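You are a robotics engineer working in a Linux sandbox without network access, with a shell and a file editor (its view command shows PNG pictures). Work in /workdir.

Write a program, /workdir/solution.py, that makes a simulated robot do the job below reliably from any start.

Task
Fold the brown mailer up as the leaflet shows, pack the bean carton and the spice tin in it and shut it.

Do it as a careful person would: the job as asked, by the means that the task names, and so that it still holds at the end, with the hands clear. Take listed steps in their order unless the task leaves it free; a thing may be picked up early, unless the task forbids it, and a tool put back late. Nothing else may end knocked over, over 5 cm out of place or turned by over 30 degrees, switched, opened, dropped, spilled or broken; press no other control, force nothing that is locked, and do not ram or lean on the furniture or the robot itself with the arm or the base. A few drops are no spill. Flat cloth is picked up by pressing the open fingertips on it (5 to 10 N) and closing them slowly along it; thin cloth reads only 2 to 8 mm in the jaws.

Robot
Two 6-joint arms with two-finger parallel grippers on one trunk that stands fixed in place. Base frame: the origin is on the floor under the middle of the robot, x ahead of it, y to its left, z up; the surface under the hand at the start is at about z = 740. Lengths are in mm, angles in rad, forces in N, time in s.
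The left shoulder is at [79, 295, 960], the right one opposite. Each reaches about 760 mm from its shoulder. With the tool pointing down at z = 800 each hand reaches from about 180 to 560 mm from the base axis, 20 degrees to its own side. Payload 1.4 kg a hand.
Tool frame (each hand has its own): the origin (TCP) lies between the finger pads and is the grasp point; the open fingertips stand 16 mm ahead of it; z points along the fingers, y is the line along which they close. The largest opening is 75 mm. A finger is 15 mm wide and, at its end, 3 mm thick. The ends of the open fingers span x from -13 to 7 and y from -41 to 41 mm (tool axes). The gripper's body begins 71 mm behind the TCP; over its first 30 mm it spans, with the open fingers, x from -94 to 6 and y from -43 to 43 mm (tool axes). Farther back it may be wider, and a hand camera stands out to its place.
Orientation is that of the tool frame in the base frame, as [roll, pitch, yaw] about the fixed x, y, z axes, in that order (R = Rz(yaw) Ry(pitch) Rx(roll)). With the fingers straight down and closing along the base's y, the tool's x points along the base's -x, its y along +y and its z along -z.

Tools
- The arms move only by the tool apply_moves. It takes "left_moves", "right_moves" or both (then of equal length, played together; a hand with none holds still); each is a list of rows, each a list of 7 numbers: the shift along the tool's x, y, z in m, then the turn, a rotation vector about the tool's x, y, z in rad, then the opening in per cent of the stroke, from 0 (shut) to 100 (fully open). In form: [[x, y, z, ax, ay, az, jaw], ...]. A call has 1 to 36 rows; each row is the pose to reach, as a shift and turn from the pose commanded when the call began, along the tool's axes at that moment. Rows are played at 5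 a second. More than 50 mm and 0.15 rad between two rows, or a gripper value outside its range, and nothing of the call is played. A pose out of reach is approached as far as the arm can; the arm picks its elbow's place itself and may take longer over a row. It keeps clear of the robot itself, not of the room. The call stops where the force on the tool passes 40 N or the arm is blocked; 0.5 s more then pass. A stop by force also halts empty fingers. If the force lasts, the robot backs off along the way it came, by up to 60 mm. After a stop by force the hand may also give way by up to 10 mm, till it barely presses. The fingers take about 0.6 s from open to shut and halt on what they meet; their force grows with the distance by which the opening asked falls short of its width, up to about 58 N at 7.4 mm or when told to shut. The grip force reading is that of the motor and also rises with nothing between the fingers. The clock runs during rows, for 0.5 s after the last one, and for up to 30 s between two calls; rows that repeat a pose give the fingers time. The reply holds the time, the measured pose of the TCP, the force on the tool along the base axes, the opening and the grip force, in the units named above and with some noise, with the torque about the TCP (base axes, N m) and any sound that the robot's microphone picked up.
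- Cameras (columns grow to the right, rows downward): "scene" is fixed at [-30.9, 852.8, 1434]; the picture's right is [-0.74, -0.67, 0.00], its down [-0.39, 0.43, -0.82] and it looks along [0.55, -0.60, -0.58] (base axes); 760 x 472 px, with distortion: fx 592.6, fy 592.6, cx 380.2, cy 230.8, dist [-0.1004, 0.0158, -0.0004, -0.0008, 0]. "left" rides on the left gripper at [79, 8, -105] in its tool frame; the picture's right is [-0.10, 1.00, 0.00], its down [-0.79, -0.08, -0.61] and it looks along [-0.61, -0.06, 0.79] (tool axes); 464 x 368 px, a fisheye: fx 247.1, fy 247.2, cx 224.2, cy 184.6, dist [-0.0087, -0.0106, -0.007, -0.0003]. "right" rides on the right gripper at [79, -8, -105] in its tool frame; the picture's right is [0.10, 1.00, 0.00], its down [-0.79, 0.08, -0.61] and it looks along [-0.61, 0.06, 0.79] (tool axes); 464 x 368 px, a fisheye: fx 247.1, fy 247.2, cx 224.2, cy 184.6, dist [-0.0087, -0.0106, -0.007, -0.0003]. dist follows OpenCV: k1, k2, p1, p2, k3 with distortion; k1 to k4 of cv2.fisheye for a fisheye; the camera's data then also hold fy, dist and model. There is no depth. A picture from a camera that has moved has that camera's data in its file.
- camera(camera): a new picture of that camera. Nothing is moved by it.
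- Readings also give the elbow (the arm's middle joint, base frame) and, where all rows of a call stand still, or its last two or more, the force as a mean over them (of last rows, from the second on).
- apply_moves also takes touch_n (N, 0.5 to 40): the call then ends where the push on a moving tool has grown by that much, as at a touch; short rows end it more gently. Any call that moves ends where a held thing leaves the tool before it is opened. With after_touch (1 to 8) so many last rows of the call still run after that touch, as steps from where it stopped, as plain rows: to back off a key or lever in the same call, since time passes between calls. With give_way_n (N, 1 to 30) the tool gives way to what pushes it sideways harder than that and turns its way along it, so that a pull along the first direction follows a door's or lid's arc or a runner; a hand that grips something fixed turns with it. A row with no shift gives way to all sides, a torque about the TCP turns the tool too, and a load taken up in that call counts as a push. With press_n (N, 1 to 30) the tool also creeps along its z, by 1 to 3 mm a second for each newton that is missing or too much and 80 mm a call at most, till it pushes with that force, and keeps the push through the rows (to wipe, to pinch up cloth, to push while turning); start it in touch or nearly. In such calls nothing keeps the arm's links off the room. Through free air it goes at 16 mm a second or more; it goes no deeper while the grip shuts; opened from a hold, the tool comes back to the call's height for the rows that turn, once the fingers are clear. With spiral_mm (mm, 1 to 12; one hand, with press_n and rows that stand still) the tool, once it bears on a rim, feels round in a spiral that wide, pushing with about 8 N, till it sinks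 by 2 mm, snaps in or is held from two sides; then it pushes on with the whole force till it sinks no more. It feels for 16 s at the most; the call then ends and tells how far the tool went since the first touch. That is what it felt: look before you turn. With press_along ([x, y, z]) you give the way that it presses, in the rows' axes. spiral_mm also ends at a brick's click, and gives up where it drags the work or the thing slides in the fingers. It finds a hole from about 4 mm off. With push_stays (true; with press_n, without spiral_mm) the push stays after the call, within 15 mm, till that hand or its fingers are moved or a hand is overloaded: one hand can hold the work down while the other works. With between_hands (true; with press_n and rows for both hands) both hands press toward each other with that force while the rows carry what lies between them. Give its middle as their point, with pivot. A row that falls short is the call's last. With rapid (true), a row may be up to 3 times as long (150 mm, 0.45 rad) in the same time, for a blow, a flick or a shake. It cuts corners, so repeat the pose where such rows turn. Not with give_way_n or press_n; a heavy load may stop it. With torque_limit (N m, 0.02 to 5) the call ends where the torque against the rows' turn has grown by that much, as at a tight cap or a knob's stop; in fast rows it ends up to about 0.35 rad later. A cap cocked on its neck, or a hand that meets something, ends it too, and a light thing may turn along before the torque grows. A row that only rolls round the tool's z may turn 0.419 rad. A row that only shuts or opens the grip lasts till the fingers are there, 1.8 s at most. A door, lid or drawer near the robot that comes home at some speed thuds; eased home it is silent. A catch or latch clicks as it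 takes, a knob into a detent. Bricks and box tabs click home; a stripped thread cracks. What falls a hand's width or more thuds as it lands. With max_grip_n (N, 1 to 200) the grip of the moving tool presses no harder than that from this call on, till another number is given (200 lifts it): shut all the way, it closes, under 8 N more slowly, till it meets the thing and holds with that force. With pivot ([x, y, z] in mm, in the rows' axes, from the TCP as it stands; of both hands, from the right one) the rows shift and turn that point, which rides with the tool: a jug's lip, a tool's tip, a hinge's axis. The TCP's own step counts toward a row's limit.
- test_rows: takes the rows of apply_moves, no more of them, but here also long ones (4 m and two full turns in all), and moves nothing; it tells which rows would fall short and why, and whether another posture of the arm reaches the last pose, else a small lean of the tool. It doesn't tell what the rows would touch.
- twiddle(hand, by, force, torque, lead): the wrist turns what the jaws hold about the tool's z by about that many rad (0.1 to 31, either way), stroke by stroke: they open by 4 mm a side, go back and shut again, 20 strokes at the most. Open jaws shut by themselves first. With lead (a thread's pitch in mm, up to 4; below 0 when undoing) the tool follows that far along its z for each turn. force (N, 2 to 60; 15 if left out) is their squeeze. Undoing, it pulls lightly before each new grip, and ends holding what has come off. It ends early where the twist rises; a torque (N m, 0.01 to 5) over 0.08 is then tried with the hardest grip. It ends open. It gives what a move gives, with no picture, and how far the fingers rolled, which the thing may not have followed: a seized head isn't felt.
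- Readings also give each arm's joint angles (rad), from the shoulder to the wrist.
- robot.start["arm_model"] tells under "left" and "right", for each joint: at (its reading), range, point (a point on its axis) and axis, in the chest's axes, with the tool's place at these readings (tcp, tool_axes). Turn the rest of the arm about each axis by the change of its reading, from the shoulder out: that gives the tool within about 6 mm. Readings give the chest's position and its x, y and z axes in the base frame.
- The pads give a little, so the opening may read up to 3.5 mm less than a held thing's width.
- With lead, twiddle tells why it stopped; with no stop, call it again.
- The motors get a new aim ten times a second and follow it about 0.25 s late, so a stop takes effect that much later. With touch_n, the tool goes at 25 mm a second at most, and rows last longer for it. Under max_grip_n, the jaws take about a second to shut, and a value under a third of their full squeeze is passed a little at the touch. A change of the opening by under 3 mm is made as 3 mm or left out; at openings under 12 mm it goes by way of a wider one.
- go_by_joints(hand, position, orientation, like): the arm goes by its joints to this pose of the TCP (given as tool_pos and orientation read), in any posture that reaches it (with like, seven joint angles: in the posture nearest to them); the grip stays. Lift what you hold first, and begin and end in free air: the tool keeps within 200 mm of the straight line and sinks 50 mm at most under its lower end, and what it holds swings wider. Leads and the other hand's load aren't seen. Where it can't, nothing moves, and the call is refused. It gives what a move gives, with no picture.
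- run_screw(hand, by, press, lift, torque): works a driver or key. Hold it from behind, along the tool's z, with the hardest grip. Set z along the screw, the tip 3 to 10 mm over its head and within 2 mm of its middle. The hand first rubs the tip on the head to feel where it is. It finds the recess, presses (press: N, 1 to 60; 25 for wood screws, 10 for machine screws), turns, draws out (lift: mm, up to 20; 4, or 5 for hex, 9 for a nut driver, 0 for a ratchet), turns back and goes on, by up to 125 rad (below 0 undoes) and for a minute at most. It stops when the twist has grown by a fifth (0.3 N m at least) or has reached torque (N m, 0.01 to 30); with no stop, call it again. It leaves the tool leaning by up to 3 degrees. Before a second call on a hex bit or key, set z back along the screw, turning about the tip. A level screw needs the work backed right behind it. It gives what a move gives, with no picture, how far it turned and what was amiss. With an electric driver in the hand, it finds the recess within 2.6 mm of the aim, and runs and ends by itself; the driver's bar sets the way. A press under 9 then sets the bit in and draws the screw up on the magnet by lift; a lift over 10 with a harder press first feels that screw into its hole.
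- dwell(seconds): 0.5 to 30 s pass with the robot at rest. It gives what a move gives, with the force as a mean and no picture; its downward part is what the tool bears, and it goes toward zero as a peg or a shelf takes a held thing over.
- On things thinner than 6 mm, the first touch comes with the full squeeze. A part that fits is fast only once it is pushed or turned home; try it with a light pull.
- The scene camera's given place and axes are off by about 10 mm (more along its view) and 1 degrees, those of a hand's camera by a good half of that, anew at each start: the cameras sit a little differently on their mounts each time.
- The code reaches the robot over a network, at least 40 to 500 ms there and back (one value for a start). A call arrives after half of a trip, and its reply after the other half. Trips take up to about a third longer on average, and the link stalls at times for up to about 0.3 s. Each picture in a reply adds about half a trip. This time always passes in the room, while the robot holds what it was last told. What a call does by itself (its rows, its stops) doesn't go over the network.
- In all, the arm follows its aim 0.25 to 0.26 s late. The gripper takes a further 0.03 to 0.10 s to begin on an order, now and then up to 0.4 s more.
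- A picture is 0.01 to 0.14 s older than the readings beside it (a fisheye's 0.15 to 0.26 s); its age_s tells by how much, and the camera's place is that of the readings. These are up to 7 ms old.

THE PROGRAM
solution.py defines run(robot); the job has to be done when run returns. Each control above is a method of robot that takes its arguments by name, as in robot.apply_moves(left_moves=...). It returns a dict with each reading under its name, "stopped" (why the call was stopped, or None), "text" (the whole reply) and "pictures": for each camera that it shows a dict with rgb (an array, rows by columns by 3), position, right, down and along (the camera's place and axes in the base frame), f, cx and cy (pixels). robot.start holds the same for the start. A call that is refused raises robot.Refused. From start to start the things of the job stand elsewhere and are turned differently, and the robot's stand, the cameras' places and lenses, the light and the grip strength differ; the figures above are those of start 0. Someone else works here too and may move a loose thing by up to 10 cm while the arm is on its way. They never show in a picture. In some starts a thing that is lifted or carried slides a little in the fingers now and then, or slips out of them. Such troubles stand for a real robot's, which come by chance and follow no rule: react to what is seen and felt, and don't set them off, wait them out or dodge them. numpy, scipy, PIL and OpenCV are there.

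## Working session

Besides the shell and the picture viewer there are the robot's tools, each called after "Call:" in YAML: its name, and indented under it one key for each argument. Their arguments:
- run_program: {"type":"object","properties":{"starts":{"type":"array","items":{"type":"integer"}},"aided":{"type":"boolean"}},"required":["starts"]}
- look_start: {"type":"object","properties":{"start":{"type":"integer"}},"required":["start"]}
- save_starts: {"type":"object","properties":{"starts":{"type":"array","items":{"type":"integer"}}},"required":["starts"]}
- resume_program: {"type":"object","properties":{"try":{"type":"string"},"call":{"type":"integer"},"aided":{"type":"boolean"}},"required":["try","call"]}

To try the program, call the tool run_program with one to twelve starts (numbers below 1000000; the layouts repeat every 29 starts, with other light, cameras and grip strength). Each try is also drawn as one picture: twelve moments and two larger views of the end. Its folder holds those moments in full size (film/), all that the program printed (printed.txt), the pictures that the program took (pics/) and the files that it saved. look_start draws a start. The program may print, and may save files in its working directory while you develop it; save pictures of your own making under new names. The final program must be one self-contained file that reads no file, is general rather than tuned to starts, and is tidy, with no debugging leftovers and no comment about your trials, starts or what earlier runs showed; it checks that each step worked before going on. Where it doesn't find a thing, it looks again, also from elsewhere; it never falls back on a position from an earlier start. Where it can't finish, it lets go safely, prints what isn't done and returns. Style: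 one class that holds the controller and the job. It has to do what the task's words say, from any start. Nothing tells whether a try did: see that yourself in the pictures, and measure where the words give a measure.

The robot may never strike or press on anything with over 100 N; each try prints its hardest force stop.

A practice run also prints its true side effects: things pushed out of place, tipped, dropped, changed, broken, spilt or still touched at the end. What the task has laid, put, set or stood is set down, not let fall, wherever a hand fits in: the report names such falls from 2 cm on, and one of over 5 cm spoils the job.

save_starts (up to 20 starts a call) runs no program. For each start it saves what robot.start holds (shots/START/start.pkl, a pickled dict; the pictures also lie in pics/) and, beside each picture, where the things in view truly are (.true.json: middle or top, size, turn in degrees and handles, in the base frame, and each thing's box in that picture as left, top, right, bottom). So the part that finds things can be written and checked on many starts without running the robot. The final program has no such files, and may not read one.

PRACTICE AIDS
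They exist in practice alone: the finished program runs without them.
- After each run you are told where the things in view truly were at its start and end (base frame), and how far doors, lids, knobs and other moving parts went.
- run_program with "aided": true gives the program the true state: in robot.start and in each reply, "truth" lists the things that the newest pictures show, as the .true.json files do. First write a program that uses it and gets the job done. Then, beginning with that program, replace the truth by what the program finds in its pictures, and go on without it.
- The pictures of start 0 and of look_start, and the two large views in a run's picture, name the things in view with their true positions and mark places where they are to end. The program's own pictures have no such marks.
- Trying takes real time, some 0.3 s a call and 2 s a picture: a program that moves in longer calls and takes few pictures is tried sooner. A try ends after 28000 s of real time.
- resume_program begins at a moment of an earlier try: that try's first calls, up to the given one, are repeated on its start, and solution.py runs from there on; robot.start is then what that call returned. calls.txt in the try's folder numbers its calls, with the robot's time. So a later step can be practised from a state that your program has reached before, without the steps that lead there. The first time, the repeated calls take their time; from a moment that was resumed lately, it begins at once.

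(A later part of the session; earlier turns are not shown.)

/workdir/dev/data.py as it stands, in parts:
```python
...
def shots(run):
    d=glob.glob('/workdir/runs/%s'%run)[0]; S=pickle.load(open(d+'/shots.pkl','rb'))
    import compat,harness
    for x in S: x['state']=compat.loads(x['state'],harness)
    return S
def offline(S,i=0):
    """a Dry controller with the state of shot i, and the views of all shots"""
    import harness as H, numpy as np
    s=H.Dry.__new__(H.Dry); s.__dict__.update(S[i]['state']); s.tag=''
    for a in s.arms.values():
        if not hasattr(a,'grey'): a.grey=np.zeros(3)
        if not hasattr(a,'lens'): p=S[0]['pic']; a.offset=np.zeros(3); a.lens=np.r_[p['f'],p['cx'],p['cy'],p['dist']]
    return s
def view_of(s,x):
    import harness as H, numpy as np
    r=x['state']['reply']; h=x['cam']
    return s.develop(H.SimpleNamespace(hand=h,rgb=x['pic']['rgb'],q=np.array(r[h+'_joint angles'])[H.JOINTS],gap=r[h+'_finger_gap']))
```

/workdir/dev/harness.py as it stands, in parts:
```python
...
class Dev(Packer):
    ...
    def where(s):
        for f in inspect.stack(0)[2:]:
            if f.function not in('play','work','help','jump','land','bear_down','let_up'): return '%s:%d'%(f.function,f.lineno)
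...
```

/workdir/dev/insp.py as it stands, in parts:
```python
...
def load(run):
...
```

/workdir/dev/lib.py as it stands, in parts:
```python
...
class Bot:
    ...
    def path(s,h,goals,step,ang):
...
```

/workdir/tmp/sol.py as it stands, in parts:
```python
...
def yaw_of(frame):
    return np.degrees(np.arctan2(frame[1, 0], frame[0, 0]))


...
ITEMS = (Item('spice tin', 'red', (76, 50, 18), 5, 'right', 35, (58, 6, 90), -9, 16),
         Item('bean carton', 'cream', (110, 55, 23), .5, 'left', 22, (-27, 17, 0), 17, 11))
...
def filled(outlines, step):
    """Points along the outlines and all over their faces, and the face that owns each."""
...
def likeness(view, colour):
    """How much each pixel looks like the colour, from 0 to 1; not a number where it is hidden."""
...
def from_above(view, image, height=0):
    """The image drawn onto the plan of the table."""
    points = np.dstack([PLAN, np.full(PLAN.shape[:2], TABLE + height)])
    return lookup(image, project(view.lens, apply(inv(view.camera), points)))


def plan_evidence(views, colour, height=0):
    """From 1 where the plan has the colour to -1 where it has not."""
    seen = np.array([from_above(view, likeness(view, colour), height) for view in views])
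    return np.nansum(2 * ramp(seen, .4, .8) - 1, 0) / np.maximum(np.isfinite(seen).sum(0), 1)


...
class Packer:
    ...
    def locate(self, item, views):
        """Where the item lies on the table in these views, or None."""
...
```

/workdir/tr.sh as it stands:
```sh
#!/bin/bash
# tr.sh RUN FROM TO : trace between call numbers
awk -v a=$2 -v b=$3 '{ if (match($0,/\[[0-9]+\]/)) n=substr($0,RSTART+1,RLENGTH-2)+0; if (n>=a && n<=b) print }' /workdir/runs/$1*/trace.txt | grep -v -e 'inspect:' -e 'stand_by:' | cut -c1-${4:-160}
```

```bash
cd /workdir; cat src/60_close.py src/70_steps.py
```

```text
    # ---- Packing

    def holding(self, item, place, grip):
        """The way of the open hand round the item, with its lower fingertip on the table."""
        return Way(place[:3, :3] @ grip, place[:3, 3] + abs(grip[2, 1]) * STROKE / 2 * UP, np.zeros(3), STROKE)

    def handles(self, item, place, *grips):
        """Whether the hand can take the item from the place with one of the grips."""
        return any(all(self.reaches(item.hand, shifted(self.holding(item, place, grip), height * UP))
                       for height in (0, 70)) for grip in grips)

    def choose_grip(self, item, tilts):
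        """Tool axes in the item's frame with which the hand can take it across its width, or None."""
        grips = (rz(flip) @ rx(lean) @ aim(0, tilt)
                 for lean, tilt, flip in product((0, 8, -8), tilts, (0, 180)))
        return next((grip for grip in grips if self.handles(item, self.places[item], grip)), None)

    def find(self, item):
        """Look for the item if its place is not known."""
        for hand in (item.hand, *HANDS):
            if self.places[item] is None:
                self.places[item] = self.locate(item, self.look_around(hand, SURVEY[:2] + SURVEY[-1:]))
        if self.places[item] is None:
            raise Snag(f'the {item.name} is not to be seen')

    def holds(self, item):
        return abs(self.read_gap(item.hand) - item.size[1]) < 7

    def pick(self, item, tilts):
        """Take the item with the fingers at one of the tilts; gives the grip."""
        hand = item.hand
        for _ in range(8):
            self.find(item)
            place, grip = self.places[item], self.choose_grip(item, tilts)
            if grip is None:
                raise Snag(f'the {item.name} is out of reach')
            above = shifted(self.holding(item, place, grip), 60 * UP)
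            self.jump(hand, above)
            self.play({hand: [above]}, hold=2, max_grip_n=200)
            seen = self.places[item] = self.locate(item, [self.view(hand)])
            if seen is None:
                continue
            if (seen[:3, 0] @ place[:3, 0]) < 0:
                seen = self.places[item] = nudged(seen, 0, 0, 180)
            if norm(seen[:3, 3] - place[:3, 3]) > 15 or abs(wrap(yaw_of(seen) - yaw_of(place))) > 8:
                continue
            if self.grasp(item, self.holding(item, seen, grip)):
                return grip
        raise Snag(f'the {item.name} cannot be picked up')

    def grasp(self, item, goal):
        """Come down round the item, making up for what the joints trail by, and lift it a little."""
        hand, way = item.hand, goal
        for height in (42, 33):
            self.play({hand: [shifted(way, height * UP)]}, hold=1)
            way = shifted(way, .8 * (goal.tip - apply(self.tool_pose(hand), TIP)) * (1, 1, 0))
        self.play({hand: [shifted(way, (item.size[2] - 8) * UP)]}, step=6, hold=1)
        if self.read_force(hand)[2] < 9:
            self.land(hand, way)
            self.play({hand: [shifted(way, 3 * UP)]})
            self.play({hand: [shifted(way, 3 * UP)._replace(gap=0)]}, hold=4, max_grip_n=item.squeeze)
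            self.play({hand: [shifted(way, 25 * UP)._replace(gap=0)]}, step=8)
            if self.holds(item):
                return True
            self.play({hand: [shifted(way, 6 * UP)._replace(gap=0), shifted(way, 6 * UP)]}, hold=2)
        self.play({hand: [shifted(way, 60 * UP)]}, max_grip_n=200)
        return False

    def make_sure(self, item):
        if not self.holds(item):
            self.places[item] = None
            raise Snag(f'the {item.name} has slipped from the fingers')

    def set_down(self, item, spot, grip):
        way = self.holding(item, spot, grip)
        self.play({item.hand: [shifted(way, 25 * UP)._replace(gap=0)]})
        self.make_sure(item)
        self.play({item.hand: [shifted(way, 4 * UP)._replace(gap=0)]}, step=6, hold=1)
        self.play({item.hand: [shifted(way, 4 * UP)]}, hold=3, max_grip_n=200)
        self.play({item.hand: [shifted(way, 70 * UP)]})
        self.places[item] = spot

    def overhang(self, item):
        """How far the held item's middle lies ahead of the fingertips, as the hand's camera sees it."""
        view, grip = self.view(item.hand), aim(0, item.tilt)
        held = inv(pose(grip, 3 * UP - grip @ TIP) @ self.arms[item.hand].mount)
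        change, agreed = fit_edges([(likeness(view, item.colour), block(item))],
                                   lambda change: [(view.lens, [held @ twist(change)])],
                                   vec(10, 1, 3, .08, .1, .02), (40, 24, 12, 6, 4))
        self.last = change, agreed
        return change[0] if agreed > .25 else 0

    def stow(self, item):
        """Set the item that its hand holds down on the mailer's floor."""
        self.assign(item.hand)
        x, y, yaw = item.berth
        axes = rz(yaw) @ rx(item.lean) @ aim(0, item.tilt)
        low = 6 + item.size[1] / 2 * cos_sin(abs(item.lean))[1]
        self.jump(item.hand, self.way(axes, (np.sign(x) * 200, -30, 130)), 60)
        self.make_sure(item)
        x, y, _ = vec(x, y, 0) - rz(yaw)[:, 0] * self.overhang(item)
        above = [self.way(axes, tip) for tip in
                 (vec(.8 * x, -36, 125), vec(.85 * x, -12, 90), vec(.95 * x, y - 10, 40))]
        self.work(*above, self.way(axes, (x, y, low + 5)), step=15)
        self.make_sure(item)
        self.work(self.way(axes, (x, y, 10)), step=4, hold=1)
        self.work(self.way(axes, (x, y, 10), gap=item.size[1] + 8), hold=3, max_grip_n=200)
        self.work(*above[::-1], step=15)

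    # ---- Shutting

    def outside(self, flap, angle, gap, push=1, off=3.5):
        """A way with the front finger's tip at the outer face of a wing or of the tuck."""
        upright = max(0, cos_sin(angle)[0])
        lean = flap.lean * push * upright
        frame = panel_frames({**self.folds, 'lid': self.folds['lid'] + lean, flap.name: angle})[flap.name]
        lid = rx(90 + max(3, self.folds['lid']) + 9 * upright)
        spot = vec(*flap.spot, -off) - (0, np.interp(angle, [24, 60, 100, 130], [0, 1, 1, .4]) * flap.inset, 0)
        return self.way(lid @ in_plane(np.interp(angle, [60, 130], flap.slants)),
                        apply(frame, spot) - lid[:, 2] * gap / 2,
                        flap.push * push * (frame[:3, 2] - .7 * (flap is WING) * upright * frame[:3, 0]), gap)

    def pinching(self, flap, angle):
        """A way with one fingertip on the flap, and the other one behind the lid."""
        frames = panel_frames({**self.folds, flap.name: angle})
        x, y, height = apply(inv(frames['lid']) @ frames[flap.name], (*flap.spot, 0))
        return self.way(frames['lid'][:3, :3] @ in_plane(flap.slants[1]),
                        apply(frames['lid'], (x, y, height / 2)), gap=height + 3)

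    def fold_flap(self, flap, target):
        """Sweep a flap of the lid in with one finger, then pinch it toward the lid with both."""
        def sweeping(angle, push, off=3.5):
            return self.outside(flap, angle, np.interp(angle, [30, 80], [0, 62]), push, off)

        rest = max(0, self.folds[('wing', self.mirror[0]) if flap is WING else flap.name])
        clear = sweeping(min(rest, 60), 0, 25 - min(rest, 60) / 5)
        self.jump(self.worker, shifted(clear, -50 * clear.axes[:, 2]))
        self.work(clear)
        angles = np.r_[min(rest, 96):121:12]
        for pair in np.array_split(angles, (len(angles) + 1) // 2):
            self.work(*[sweeping(a, np.clip((a - rest) / (18 + 2 * rest), 0, 1)) for a in pair], step=10, hold=1)
        for angle in np.linspace(130, target, 3):
            self.work(self.pinching(flap, angle), step=5, hold=2)

    def leave_flap(self, flap):
        clear = self.outside(flap, 60, 62, 0, 12)
        self.work(self.outside(flap, 125, 56, .5), hold=2, max_grip_n=200)
        self.work(self.outside(flap, 95, 62, 0), clear, step=12)
        self.work(shifted(clear, -70 * clear.axes[:, 2]))

    def on_wing(self, lid, x=74, y=203, slant=74):
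        """A way with the helping hand astride the lid, or the flat wing at its own side."""
        frame = panel_frames({**self.folds, 'lid': lid})['lid']
        axes = frame[:3, :3] if x < 100 else rx(90 + max(3, lid))
        return self.way(axes @ in_plane(-slant) @ rz(180), apply(frame, (-x, y, 0)), gap=50)

    def to_lid(self):
        return [self.on_wing(self.folds['lid'], *spot) for spot in ((180, 260, 50), (140, 230, 55), ())]

    def clamp_lid(self):
        ways = self.to_lid()
        self.jump(self.helper, ways[0])
        self.help(*ways, hold=1)
        self.help(ways[-1]._replace(gap=0), hold=3, max_grip_n=50)
        if not 1 < self.read_gap(self.helper) < 8:
            raise Snag('the fingers have missed the lid')
        self.pinned = .1

    def unclamp_lid(self):
        ways, self.pinned = self.to_lid(), None
        self.help(ways[-1]._replace(gap=0))
        self.help(ways[-1], hold=2, max_grip_n=200)
        self.help(*ways[::-1])

    def bend_lid(self, target, rest=6):
        """Bend the clamped lid forward, bearing down through it so that the box stays."""
        def bearing(lid):
            force = rx(90 + lid) @ vec(0, -9, np.interp(lid, [rest, target], [0, 3]))
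            return self.on_wing(lid)._replace(gap=0, force=self.box[:3, :3] @ force)

        self.help(*map(bearing, np.linspace(self.folds['lid'], target, 8)), step=8, hold=2)
        self.help(*map(bearing, np.linspace(target, rest, 6)), step=8)
        self.folds['lid'] = rest

    def spreading(self, angle, back=0, push=0):
        """A way with the inner finger at the inner face of the wing's free edge."""
        frames = panel_frames({**self.folds, WING.name: angle})
        axes = aim(120, 68)
        edge = apply(frames[WING.name], (149, 188, 1.5))
        outward = unit(axes[:, 1] * axes[0, 1])
        return self.way(axes, edge + (20 - back) * axes[:, 2] + 25 * outward, push * outward, 50)

    def spread_wings(self, target):
        """Bend both wings outward at once, so that they come to rest square."""
        def both(*poses):
            ways = {}
            for hand, side in zip(HANDS, (-1, 1)):
                self.assign(hand, side)
                ways[hand] = [self.spreading(*p) for p in poses]
            return ways

        for hand, ways in both((45, 60)).items():
            self.jump(hand, ways[0])
        self.play(both((45, 60), (112, 38), (112, 0)), hold=1)
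        for angle in (100, 94, target):
            self.play(both((angle, 0, .5)), step=6, hold=2)
        self.play(both((100, 0), (100, 38), (45, 60)), step=12)
        self.folds.update({('wing', side): 92 for side in SIDES})

    def cornering(self, lid, tuck, reach=36, ease=0):
        """A way with one fingertip on the tuck and the other one on the lid's back."""
        frames = panel_frames({**self.folds, 'back': 90, 'lid': lid, 'tuck': tuck})
        axes = rx(90 + .35 * max(lid, 10)) @ in_plane(np.interp(lid, [10, 60], [45, 25]))
        front, closing = apply(frames['tuck'], (0, 249.3 + reach, -2.5)), axes[:, 1]
        gap = ease + (apply(inv(frames['lid']), front)[2] + 1.5) / (closing @ frames['lid'][:3, 2])
        return self.way(axes, front - closing * gap / 2, gap=gap)

    def on_lid(self, lid, push=2):
        """A way with the open hand's rear fingertip on the lid, near its front edge."""
        axes = rx(110) @ in_plane(25)
        frame = panel_frames({**self.folds, 'back': 90, 'lid': lid})['lid']
        return self.way(axes, apply(frame, (0, 212, -2)) + axes[:, 1] * 35, -push * UP, 70)

    def lead_tuck(self):
        """Bend the tuck in between two fingertips, and bring the lid down till it is behind the front wall."""
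        lid, tuck = self.folds['lid'], self.folds['tuck']
        first = self.cornering(lid, tuck, ease=25)
        self.jump(self.worker, shifted(first, 25 * UP))
        self.work(first, step=15)
        for share in (.33, .67, 1):
            self.work(self.cornering(lid + share * (30 - lid), tuck + share * (126 - tuck), ease=25 - 25 * share),
                      step=8, hold=1)
        for angle in (38, 46, 52, 58, 63, 68):
            self.work(self.cornering(angle, 126), step=8, hold=1)

    def press_lid(self):
        for angle, push in ((70, 2), (76, 2), (82, 2), (86, 3), (90, 4), (92, 5), (92, 7)):
            self.work(self.on_lid(angle, push), step=6, hold=1)
        self.work(self.on_lid(85, 0), step=4, hold=2)
        self.work(self.on_lid(60, 0), hold=5)

    # ---- The steps of the leaflet

    def off(self, goal):
        """How far the mailer is from the goal, counting a degree as 3 mm."""
        return max(norm(goal[:3, 3] - self.box[:3, 3]), 3 * abs(wrap(yaw_of(goal) - yaw_of(self.box))))

    def laid_out(self):
        return self.off(self.station) < 18 and self.box[0, 3] > STATION - 8

    def lay_out(self):
        """Turn the blank so that its lid points to one hand and its front wall to the other."""
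        self.clear_way()
        self.slide(self.station)

    def start_lid(self):
        self.assign(HANDS[self.side > 0], self.side)
        self.pin(PIN, 0, 35, 18)
        self.pry(across(0), (0, 310.5), (0, -1), (0, 61.7), 7, 1.6, 38, .7)
        self.folds['lid'] = 9
        self.unpin()

    def start_walls(self):
        """Bend the stiff creases of both long walls for the first time."""
        self.assign(HANDS[self.side > 0], self.side)
        flat = self.folds['front'] < 10
        self.pin(PIN, 0, -74 if flat else 35, 16)
        ways = [self.way(across(lean, 22), (0, y, z), gap=0) for lean, y, z in UNDER_LID]
        self.jump(self.worker, ways[0])
        self.work(*ways, step=15)
        if flat:
            self.bend_front(55)
            self.unpin(65)
            self.help(self.way(PIN, (0, 25, 68)))
            self.pinned = self.bear_down(self.helper, self.way(PIN, (0, 35, 3)), 18)
        self.work(*[self.on_wall(1, a, force=np.interp(a, [12, 25], [0, 1]))
                    for a in range(14, 75, 6)], hold=2)
        self.folds.update(front=18, back=32, lid=24)
        self.work(self.on_wall(1, 20, 85, force=0), self.on_wall(1, 15, 150, force=0))
        self.unpin()

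    def fold_back_wall(self):
        """Bend the back wall far over; the pin makes way for the lid while the wall is held down."""
        self.assign(HANDS[self.side > 0], self.side)
        self.pin(PIN, 0, -40, 17)
        self.raise_wall(1)
        push, self.pinned = self.pinned, None
        retreat = [self.way(PIN, (0, y, z)) for y, z in ((-42, 3), (-54, 14), (-98, 14))]
        self.help(*retreat, step=12)
        self.crease_wall(1)
        self.help(*retreat[::-1], retreat[0]._replace(force=-push * UP), step=12)
        self.pinned = push
        self.release_wall(1)
        self.folds.update({('back ear', side): -12 for side in SIDES}, lid=0)
        self.unpin(45)

    def fold_front_wall(self):
        self.assign(HANDS[self.side < 0], self.side)
        self.pin(across(0, 22), 50, 20, 16)
        self.raise_wall(-1)
        self.crease_wall(-1)
        self.release_wall(-1)
        self.folds.update({('front ear', side): -28 for side in SIDES})
        self.unpin(20)

    def move_box(self, hand, side, goal):
        self.assign(hand, side)
        self.stand_by(self.helper)
        self.carry(goal)

    def take_side(self, side):
        """Put the working hand over a side wall and hold the floor down with the other one."""
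        self.assign(HANDS[side > 0], side)
        self.pin(along(-10, 27), -37, -8, 20)

    def fold_ears(self, side):
        self.take_side(side)
        for end, name in ((1, 'back ear'), (-1, 'front ear')):
            if self.folds[name, side] < 75:
                self.fold_ear(end, 170 if end > 0 else 155)
                self.folds[name, side] = 84
        self.unpin(20)

    def start_side_wall(self, side):
        self.take_side(side)
        self.pry(along(0, 25), (242, -8), (-1, 0), (103.3, 0), 7, 1.8, 40)
        self.folds.update({('outer', side): 3, ('ridge', side): 12})
        self.unpin(20)

    def rolled(self, side):
        return self.folds['outer', side] > 80 and sum(map(self.folds.get, side_wall(side))) > 250

    def fold_side_wall(self, side):
        self.take_side(side)
        if self.rolled(side):
            self.jump(self.worker, self.way(along(0, 25), (100, -8, 110), gap=36))
            self.work(self.way(along(0, 25), (100, -8, 26)))
        else:
            self.roll_side()
        self.folds.update(dict.fromkeys([*side_wall(side), *ears(side), *WALLS.values()], 89.7))
        self.press_tabs(side)
        self.unpin(20)

    def pack(self, item):
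        if self.choose_grip(item, [item.tilt]) is None:
            around = grown(covered([self.box], [PANELS['floor'][3]]), 110)
            self.park(item, np.minimum(depth_in(around == 0) - depth_in(around), self.table + 10))
        self.stand_by(HANDS[item.hand == 'left'])
        grip = self.pick(item, [item.tilt])
        origin, self.places[item] = self.places[item], None
        try:
            self.play({item.hand: [shifted(self.holding(item, origin, grip), 70 * UP)._replace(gap=0)]})
            self.stow(item)
        except Snag:
            if self.holds(item):
                self.settle(item.hand)
                self.let_up(item.hand, 60)
                self.jump(item.hand, shifted(self.holding(item, origin, grip), 70 * UP)._replace(gap=0), 60)
                self.set_down(item, origin, grip)
            raise

    def stand_lid_up(self):
        self.assign('left', -1)
        self.clamp_lid()
        self.bend_lid(38)
        self.unclamp_lid()

    def fold_flaps(self):
        """Fold the left wing, and hold the lid by it while the right wing and the tuck are folded."""
        self.assign('left', -1)
        clamp = self.folds['wing', -1] < 60 and self.folds['tuck'] < 45
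        if clamp:
            self.clamp_lid()
        self.fold_flap(WING, 160)
        self.work(self.pinching(CLAMP, 158), step=8)
        self.work(self.pinching(CLAMP, 170)._replace(gap=0), hold=4, max_grip_n=45)
        if self.read_gap('left') < 3.5:
            raise Snag('the fingers have lost the wing')
        self.folds['wing', -1] = 160
        if clamp:
            self.unclamp_lid()
        self.assign('right')
        self.pinned = .1
        for flap, target, rest in ((WING, 162, 100), (TUCK, 140, 78)):
            if self.folds[flap.name] < rest - 13:
                self.fold_flap(flap, target)
                self.leave_flap(flap)
                self.folds[flap.name] = rest
        self.pinned = None
        self.stand_by('right')
        self.assign('left', -1)
        self.leave_flap(WING)
        self.folds['wing', -1] = 100

    def shut(self):
        self.stand_by('left')
        self.assign('right')
        if self.folds['lid'] < 60:
            self.lead_tuck()
        else:
            self.jump(self.worker, self.on_lid(self.folds['lid'] - 20, 0))
        self.press_lid()
        self.folds.update(lid=90, tuck=90)

    def steps(self):
        """The steps, each with whether it is done, what does it and the hinges that it bends."""
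        folds = self.folds
        walls, wings = list(WALLS.values()), [('wing', side) for side in SIDES]
        top = ['lid', 'tuck', *wings]
        sided = any(folds['outer', side] > 45 for side in SIDES)
        upright = {wall: sided or folds[wall] > (
            68 if self.off(self.station) > 100 else 84 - 4 * self.tries[f'raise the {wall} wall'])
            for wall in WALLS.values()}
        started = all(upright.values()) or (folds['front'] > 9 and folds['back'] > 19) or folds['back'] > 60
        lifted = started or self.height('tuck') > 14
        closed = folds['lid'] > 60
        steps = [
            Step('lay the blank out', lifted or self.laid_out(), self.lay_out, []),
            Step('lift the lid', lifted, self.start_lid, ['lid']),
            Step('start the long walls', started, self.start_walls, [*walls, 'lid']),
            Step('raise the back wall', upright['back'], self.fold_back_wall, [*walls, 'lid']),
            Step('raise the front wall', upright['front'], self.fold_front_wall, walls),
            Step('turn the mailer', sided or self.off(self.bench) < 18,
                 partial(self.move_box, HANDS[self.side > 0], self.side, self.bench), walls)]
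        steps += [Step(f'fold the {HANDS[side > 0]} ears in', min(map(folds.get, ears(side))) > 68,
                       partial(self.fold_ears, side), walls + ears(side)) for side in SIDES]
        for side in SIDES[::-1]:
            name = f'roll the {HANDS[side > 0]} wall in'
            steps += [Step(f'lift the {HANDS[side > 0]} wall',
                           folds['outer', side] > 30 or self.height(('inner', side)) > 13,
                           partial(self.start_side_wall, side), side_wall(side)[:2]),
                      Step(name, self.rolled(side) and self.tabs[side] + self.tries[name] > 2,
                           partial(self.fold_side_wall, side), walls + ears(side) + side_wall(side))]
        steps.append(Step('set the box straight', closed or self.off(BERTH) < (35 if self.packed else 16),
                          partial(self.move_box, 'right', 1, BERTH), ['lid']))
        steps += [Step(f'pack the {item.name}', item in self.packed, partial(self.pack, item), ['lid'])
                  for item in ITEMS]
        return steps + [
            Step('stand the lid up', folds['lid'] > 0 or folds['wing', 1] > 20, self.stand_lid_up, ['lid']),
            Step('fold the flaps of the lid', closed or folds['tuck'] > 65 and min(map(folds.get, wings)) > 80,
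                 self.fold_flaps, top),
            Step('set the wings square', closed or max(map(folds.get, wings)) < 96,
                 partial(self.spread_wings, 89), top),
            Step('shut the lid', folds['lid'] > 84, self.shut, top)]

    def attempt(self, act, *arguments):
        """Try something; if it goes wrong, say so and get the hands free."""
        try:
            act(*arguments)
        except (Snag, self.robot.Refused) as snag:
            print(f'Trouble: {snag}')
            self.withdraw()
            return False
        return True

    def advance(self, step):
        """Do the step, and look at what has come of it."""
        self.tries[step.name] += 1
        self.attempt(step.act)
        return any(self.attempt(self.inspect, step.hinges) for _ in range(3))

    def undone(self):
        return [step for step in self.steps() if not step.done]

    def run(self):
        if not any(self.attempt(self.survey) for _ in range(2)):
            print('Nothing is done: the blank has not been found.')
            return
        while self.undone():
            step = self.undone()[0]
            if self.tries[step.name] >= TRIES or not self.advance(step):
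                print('Not done: ' + ', '.join(step.name for step in self.undone()) + '.')
                break
        for hand in HANDS:
            self.attempt(self.stand_by, hand)


def run(robot):
    Packer(robot).run()
```

```bash
cd /workdir; ls runs | tail -13; ./tr.sh 133_start50 55 100 150| grep -v -e 'J4 lim' -e '   land' | head -70; cat dev/data.py; cat dev/mont.py
```

```text
132_start8
133_start30
133_start33
133_start34
133_start36
133_start37
133_start41
133_start42
133_start43
133_start50
133_start51
133_start54
133_start56
== 0 lay the blank out [57]
[58] pick:1468 r(390 -57 58.5) F(0 1 1) g74.9/0 | 
[59] pick:1469 r(390 -57 58.5) F(-1 -1 1) g74.9/0 | 
[62] grasp:1485 r(391 -57 41.3) F(0 -0 2) g74.9/0 | 
[63] grasp:1485 r(389 -56 31.9) F(1 0 1) g74.9/0 | 
[64] grasp:1487 r(389 -56 9.1) F(-0 -0 1) g74.9/0 | 
[71] grasp:1490 r(389 -56 2.6) F(0 0 -2) g74.9/0 | 
[72] grasp:1491 r(388 -57 3.1) F(1 0 -1) g49.8/16 | 
[73] grasp:1492 r(389 -56 23.9) F(0 -0 -3) g49.8/16 | 
[74] set_down:1506 r(426 -65 23.6) F(-3 -1 -0) g49.8/16 | 
[75] set_down:1508 r(426 -66 3.1) F(-1 -1 3) g49.8/16 | 
[76] set_down:1509 r(427 -65 2.0) F(-1 -0 2) g74.6/0 | 
[77] set_down:1510 r(429 -64 69.8) F(1 1 -1) g74.6/0 | 
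[78] look_around:1048 l(-435 104 218.8) F(1 -1 -0) g74.9/0 | 
[81] look_around:1048 l(-414 191 268.9) F(-1 -0 -0) g74.9/0 | 
[84] look_around:1048 l(-361 77 159.3) F(-1 -0 1) g74.9/0 | 
[88] pick:1468 l(-217 -2 60.5) F(-1 -1 1) g74.9/0 | 
[89] pick:1469 l(-217 -2 59.8) F(-1 -1 1) g74.9/0 | 
[92] look_around:1048 l(-437 104 220.3) F(0 0 1) g74.9/0 | 
[95] look_around:1048 l(-414 191 269.6) F(-1 -1 1) g74.9/0 | 
[98] look_around:1048 l(-360 76 159.4) F(-0 1 1) g74.9/0 | 
import glob,pickle
def shots(run):
    d=glob.glob('/workdir/runs/%s'%run)[0]; S=pickle.load(open(d+'/shots.pkl','rb'))
    import compat,harness
    for x in S: x['state']=compat.loads(x['state'],harness)
    return S
def offline(S,i=0):
    """a Dry controller with the state of shot i, and the views of all shots"""
    import harness as H, numpy as np
    s=H.Dry.__new__(H.Dry); s.__dict__.update(S[i]['state']); s.tag=''
    for a in s.arms.values():
        if not hasattr(a,'grey'): a.grey=np.zeros(3)
        if not hasattr(a,'lens'): p=S[0]['pic']; a.offset=np.zeros(3); a.lens=np.r_[p['f'],p['cx'],p['cy'],p['dist']]
    return s
def view_of(s,x):
    import harness as H, numpy as np
    r=x['state']['reply']; h=x['cam']
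    return s.develop(H.SimpleNamespace(hand=h,rgb=x['pic']['rgb'],q=np.array(r[h+'_joint angles'])[H.JOINTS],gap=r[h+'_finger_gap']))
import sys,cv2,glob,numpy as np
# mont.py run pattern scale cols [from] [to]
run,pat,sc,cols=sys.argv[1],sys.argv[2],float(sys.argv[3]),int(sys.argv[4])
d=glob.glob('/workdir/runs/%s*'%run)[0]
fs=sorted(f for p in pat.split(',') for f in glob.glob(d+'/'+p))
a=int(sys.argv[5]) if len(sys.argv)>5 else 0; z=int(sys.argv[6]) if len(sys.argv)>6 else None
fs=fs[a:z]; ims=[]
for f in fs:
    i=cv2.imread(f); i=cv2.resize(i,None,fx=sc,fy=sc,interpolation=cv2.INTER_CUBIC if sc>1 else cv2.INTER_AREA)
    if ('left' in f or 'right' in f) and '/pics/' in f: i=i[::-1,::-1].copy()
    cv2.putText(i,f.split('/')[-1][:-4],(5,18),0,.6,(0,0,255),2); ims.append(i)
H=max(i.shape[0] for i in ims);W=max(i.shape[1] for i in ims)
ims=[cv2.copyMakeBorder(i,0,H-i.shape[0],0,W-i.shape[1],0) for i in ims]
while len(ims)%cols: ims.append(ims[0]*0)
cv2.imwrite('/workdir/tmp/m.png',np.vstack([np.hstack(ims[i:i+cols]) for i in range(0,len(ims),cols)]))
```

```bash
cd /workdir/tmp; cat > a.py <<'E'
import sys; sys.path.insert(0,'/workdir/dev')
import harness as H, data, numpy as np, cv2
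from harness import *
S=data.shots('133_start50')
st=pickle.load(open('/workdir/runs/133_start50/states.pkl','rb'))
ims=[]
for i,x in enumerate(S):
    if not 78<x['n']<110: continue
    s=data.offline(S,i); s.table,s.room=st['maps']
    v=data.view_of(s,x)
    it=ITEMS[1]
    p=s.locate(it,[v]); print(x['n'],x['cam'],s.last,None if p is None else (p[:2,3],yaw_of(p)), x['truth']['bean carton']['centre'],x['truth']['bean carton']['yaw'], None if s.places[it] is None else (s.places[it][:2,3],yaw_of(s.places[it])))
    if len(ims)<4:
        l=np.nan_to_num(likeness(v,'cream'),nan=.3)
        ims.append(np.vstack([v.rgb[...,::-1],np.dstack([np.uint8(np.clip(l,0,1)*255)]*3)]))
cv2.imwrite('m.png',np.hstack(ims))
E
python3 a.py
```

```text
80 left (np.float64(0.39312039312039304), np.float64(0.0)) None [401.0, 372.0, 751.0] 126.0 None
83 left (np.float64(0.3025551413482447), np.float64(0.0)) None [401.0, 372.0, 751.0] 126.0 None
86 left (np.float64(0.3687472557165534), np.float64(0.0)) None [401.0, 372.0, 751.0] 126.0 None
91 left (np.float64(0.30255514134824474), np.float64(0.0)) None [401.0, 372.0, 751.0] 126.0 (array([257.,  94.]), np.float64(14.092181758632725))
94 left (np.float64(0.4111802263210714), np.float64(0.0)) None [401.0, 372.0, 751.0] 126.0 None
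97 left (np.float64(0.3025551413482448), np.float64(0.0)) None [401.0, 372.0, 751.0] 126.0 None
100 left (np.float64(0.36977651921016375), np.float64(0.0)) None [401.0, 372.0, 751.0] 126.0 None
105 left (np.float64(0.3025551413482447), np.float64(0.0)) None [401.0, 372.0, 751.0] 126.0 (array([256.,  95.]), np.float64(13.744118835489784))
108 left (np.float64(0.41363722877807374), np.float64(0.0)) None [401.0, 372.0, 751.0] 126.0 None
```

View /workdir/tmp/m.png

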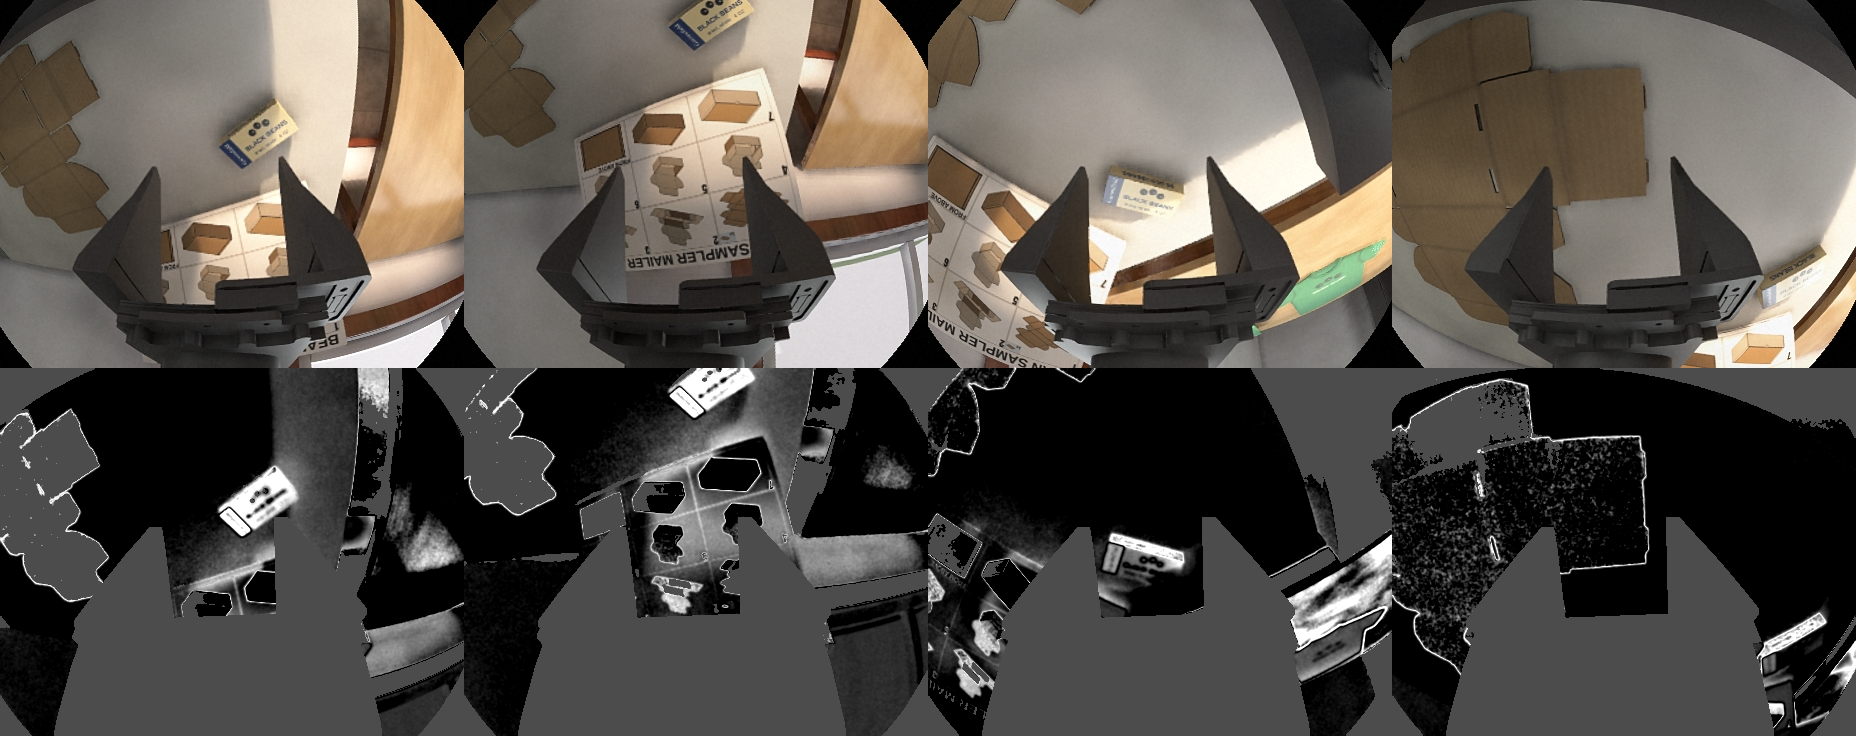

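```bash
cd /workdir/tmp; cat > a.py <<'E'
import sys; sys.path.insert(0,'/workdir/dev')
import harness as H, data, numpy as np, cv2
from harness import *
ims=[]
for run in sys.argv[1:]:
    S=data.shots(run)
    st=pickle.load(open('/workdir/runs/%s/states.pkl'%run,'rb'))
    s=data.offline(S,18); s.table,s.room=st['maps']
    V=[data.view_of(s,x) for x in S[:18]]
    rgb=np.dstack([np.ma.median(np.ma.masked_invalid([from_above(v,np.where(v.hidden,np.nan,v.rgb[...,c].astype(float))) for v in V]),0).filled(0) for c in (2,1,0)])
    ev=plan_evidence(V,'cream',12)
    a=np.uint8(rgb); b=np.dstack([np.uint8((ev+1)*127)]*3); b[...,2]=np.where(s.table>0,b[...,2],np.maximum(b[...,2],90))
    ims.append(np.vstack([a[::-1,::-1],b[::-1,::-1]]))
cv2.imwrite('m.png',cv2.resize(np.hstack(ims),None,fx=1.8,fy=1.8))
E
python3 a.py 133_start50 132_start21 133_start30 2>&1 | tail -3
```

```text
(no output)
```

View /workdir/tmp/m.png

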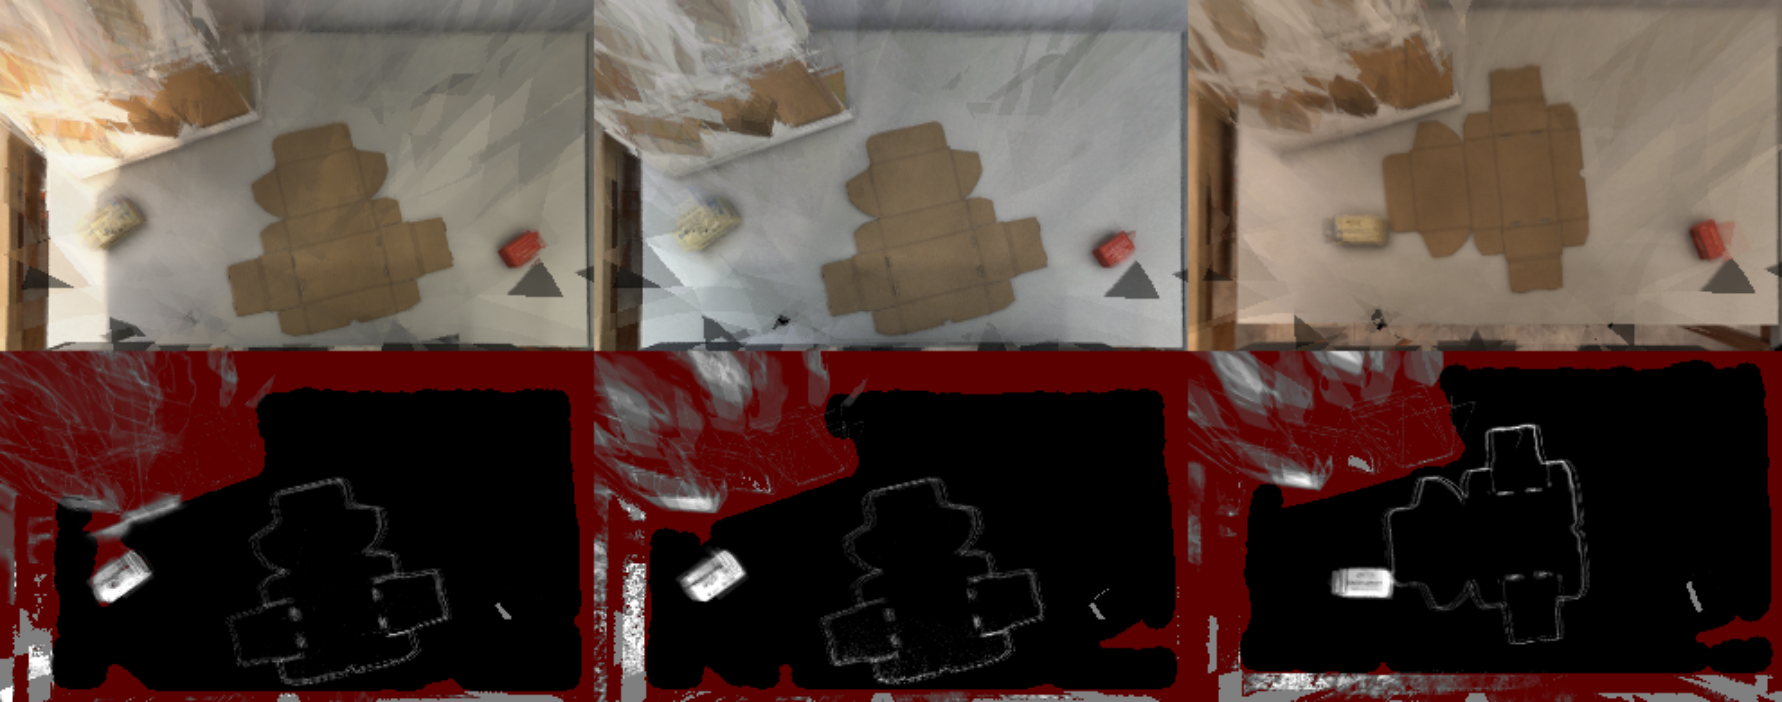

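```bash
cd /workdir; ls -d runs/*/ | while read d; do [ -f $d/shots.pkl ] && echo -n "$(basename $d):$(du -m $d/shots.pkl | cut -f1) "; done; echo; nproc; free -g | head -2; df -h /workdir | tail -1; cat dev/ed.py; cat dev/compat.py
```

```text
075_start12:6 076_start12:1 077_start12:1 078_start12:1 079_start12:1 080_start12:1 081_start12:3 082_start12:1 083_start12:1 084_start12:1 085_start12:1 086_start12:1 087_start12:1 088_start12:1 089_start12:1 090_start12:1 091_start12:1 092_start12:1 093_start12:1 094_start12:1 095_start12:1 096_start12:1 097_start12:1 098_start12:1 099_start12:1 100_start12:1 101_start12:3 102_start12:3 103_start12:4 105_start1:10 105_start15:10 105_start16:10 105_start17:10 105_start21:10 105_start24:10 105_start26:10 105_start27:10 105_start34:10 105_start4:10 105_start42:10 105_start7:10 106_start12:14 106_start13:13 106_start7:12 107_start12:12 107_start13:16 107_start7:18 108_start13:1 109_start13:1 110_start13:1 111_start13:2 112_start13:1 113_start13:2 114_start13:1 115_start13:2 116_start13:6 117_start13:7 118_start13:11 119_start13:4 120_start13:16 121_start13:5 122_start13:14 123_start13:5 124_start13:5 126_start12:23 126_start4:20 126_start5:20 126_start7:21 127_start7:2 128_start12:41 128_start4:22 128_start7:59 129_start4:1 130_start12:1 131_start12:33 132_start1:28 132_start17:54 132_start21:39 132_start4:51 132_start5:55 132_start8:50 133_start30:59 133_start33:53 133_start34:55 133_start36:57 133_start37:53 133_start41:64 133_start42:56 133_start43:53 133_start50:101 133_start51:53 133_start54:53 133_start56:55 
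2
               total        used        free      shared  buff/cache   available
Mem:               3           0           3           0           0           3
/dev/vda        252G  6.6G   75G   9% /
def sub(f,a,b,n=1):
    f='/workdir/src/'+f.replace('.py','')+'.py' if '/' not in f else f
    t=open(f).read(); assert a in t,(f,a); open(f,'w').write(t.replace(a,b,n))
def between(f,a,b,new):
    f='/workdir/src/'+f.replace('.py','')+'.py' if '/' not in f else f
    t=open(f).read(); i=t.index(a); j=t.index(b,i) if b else len(t); open(f,'w').write(t[:i]+new+t[j:])
import pickle,io
def loads(b,H):
    """states pickled with an older Item"""
    class U(pickle.Unpickler):
        def find_class(s,m,n):
            if n=='Item':
                class I(tuple):
                    def __new__(c,*a): return next(i for i in H.ITEMS if i.name==a[0])
                return I
            return super().find_class(m,n)
    return U(io.BytesIO(b)).load()
```

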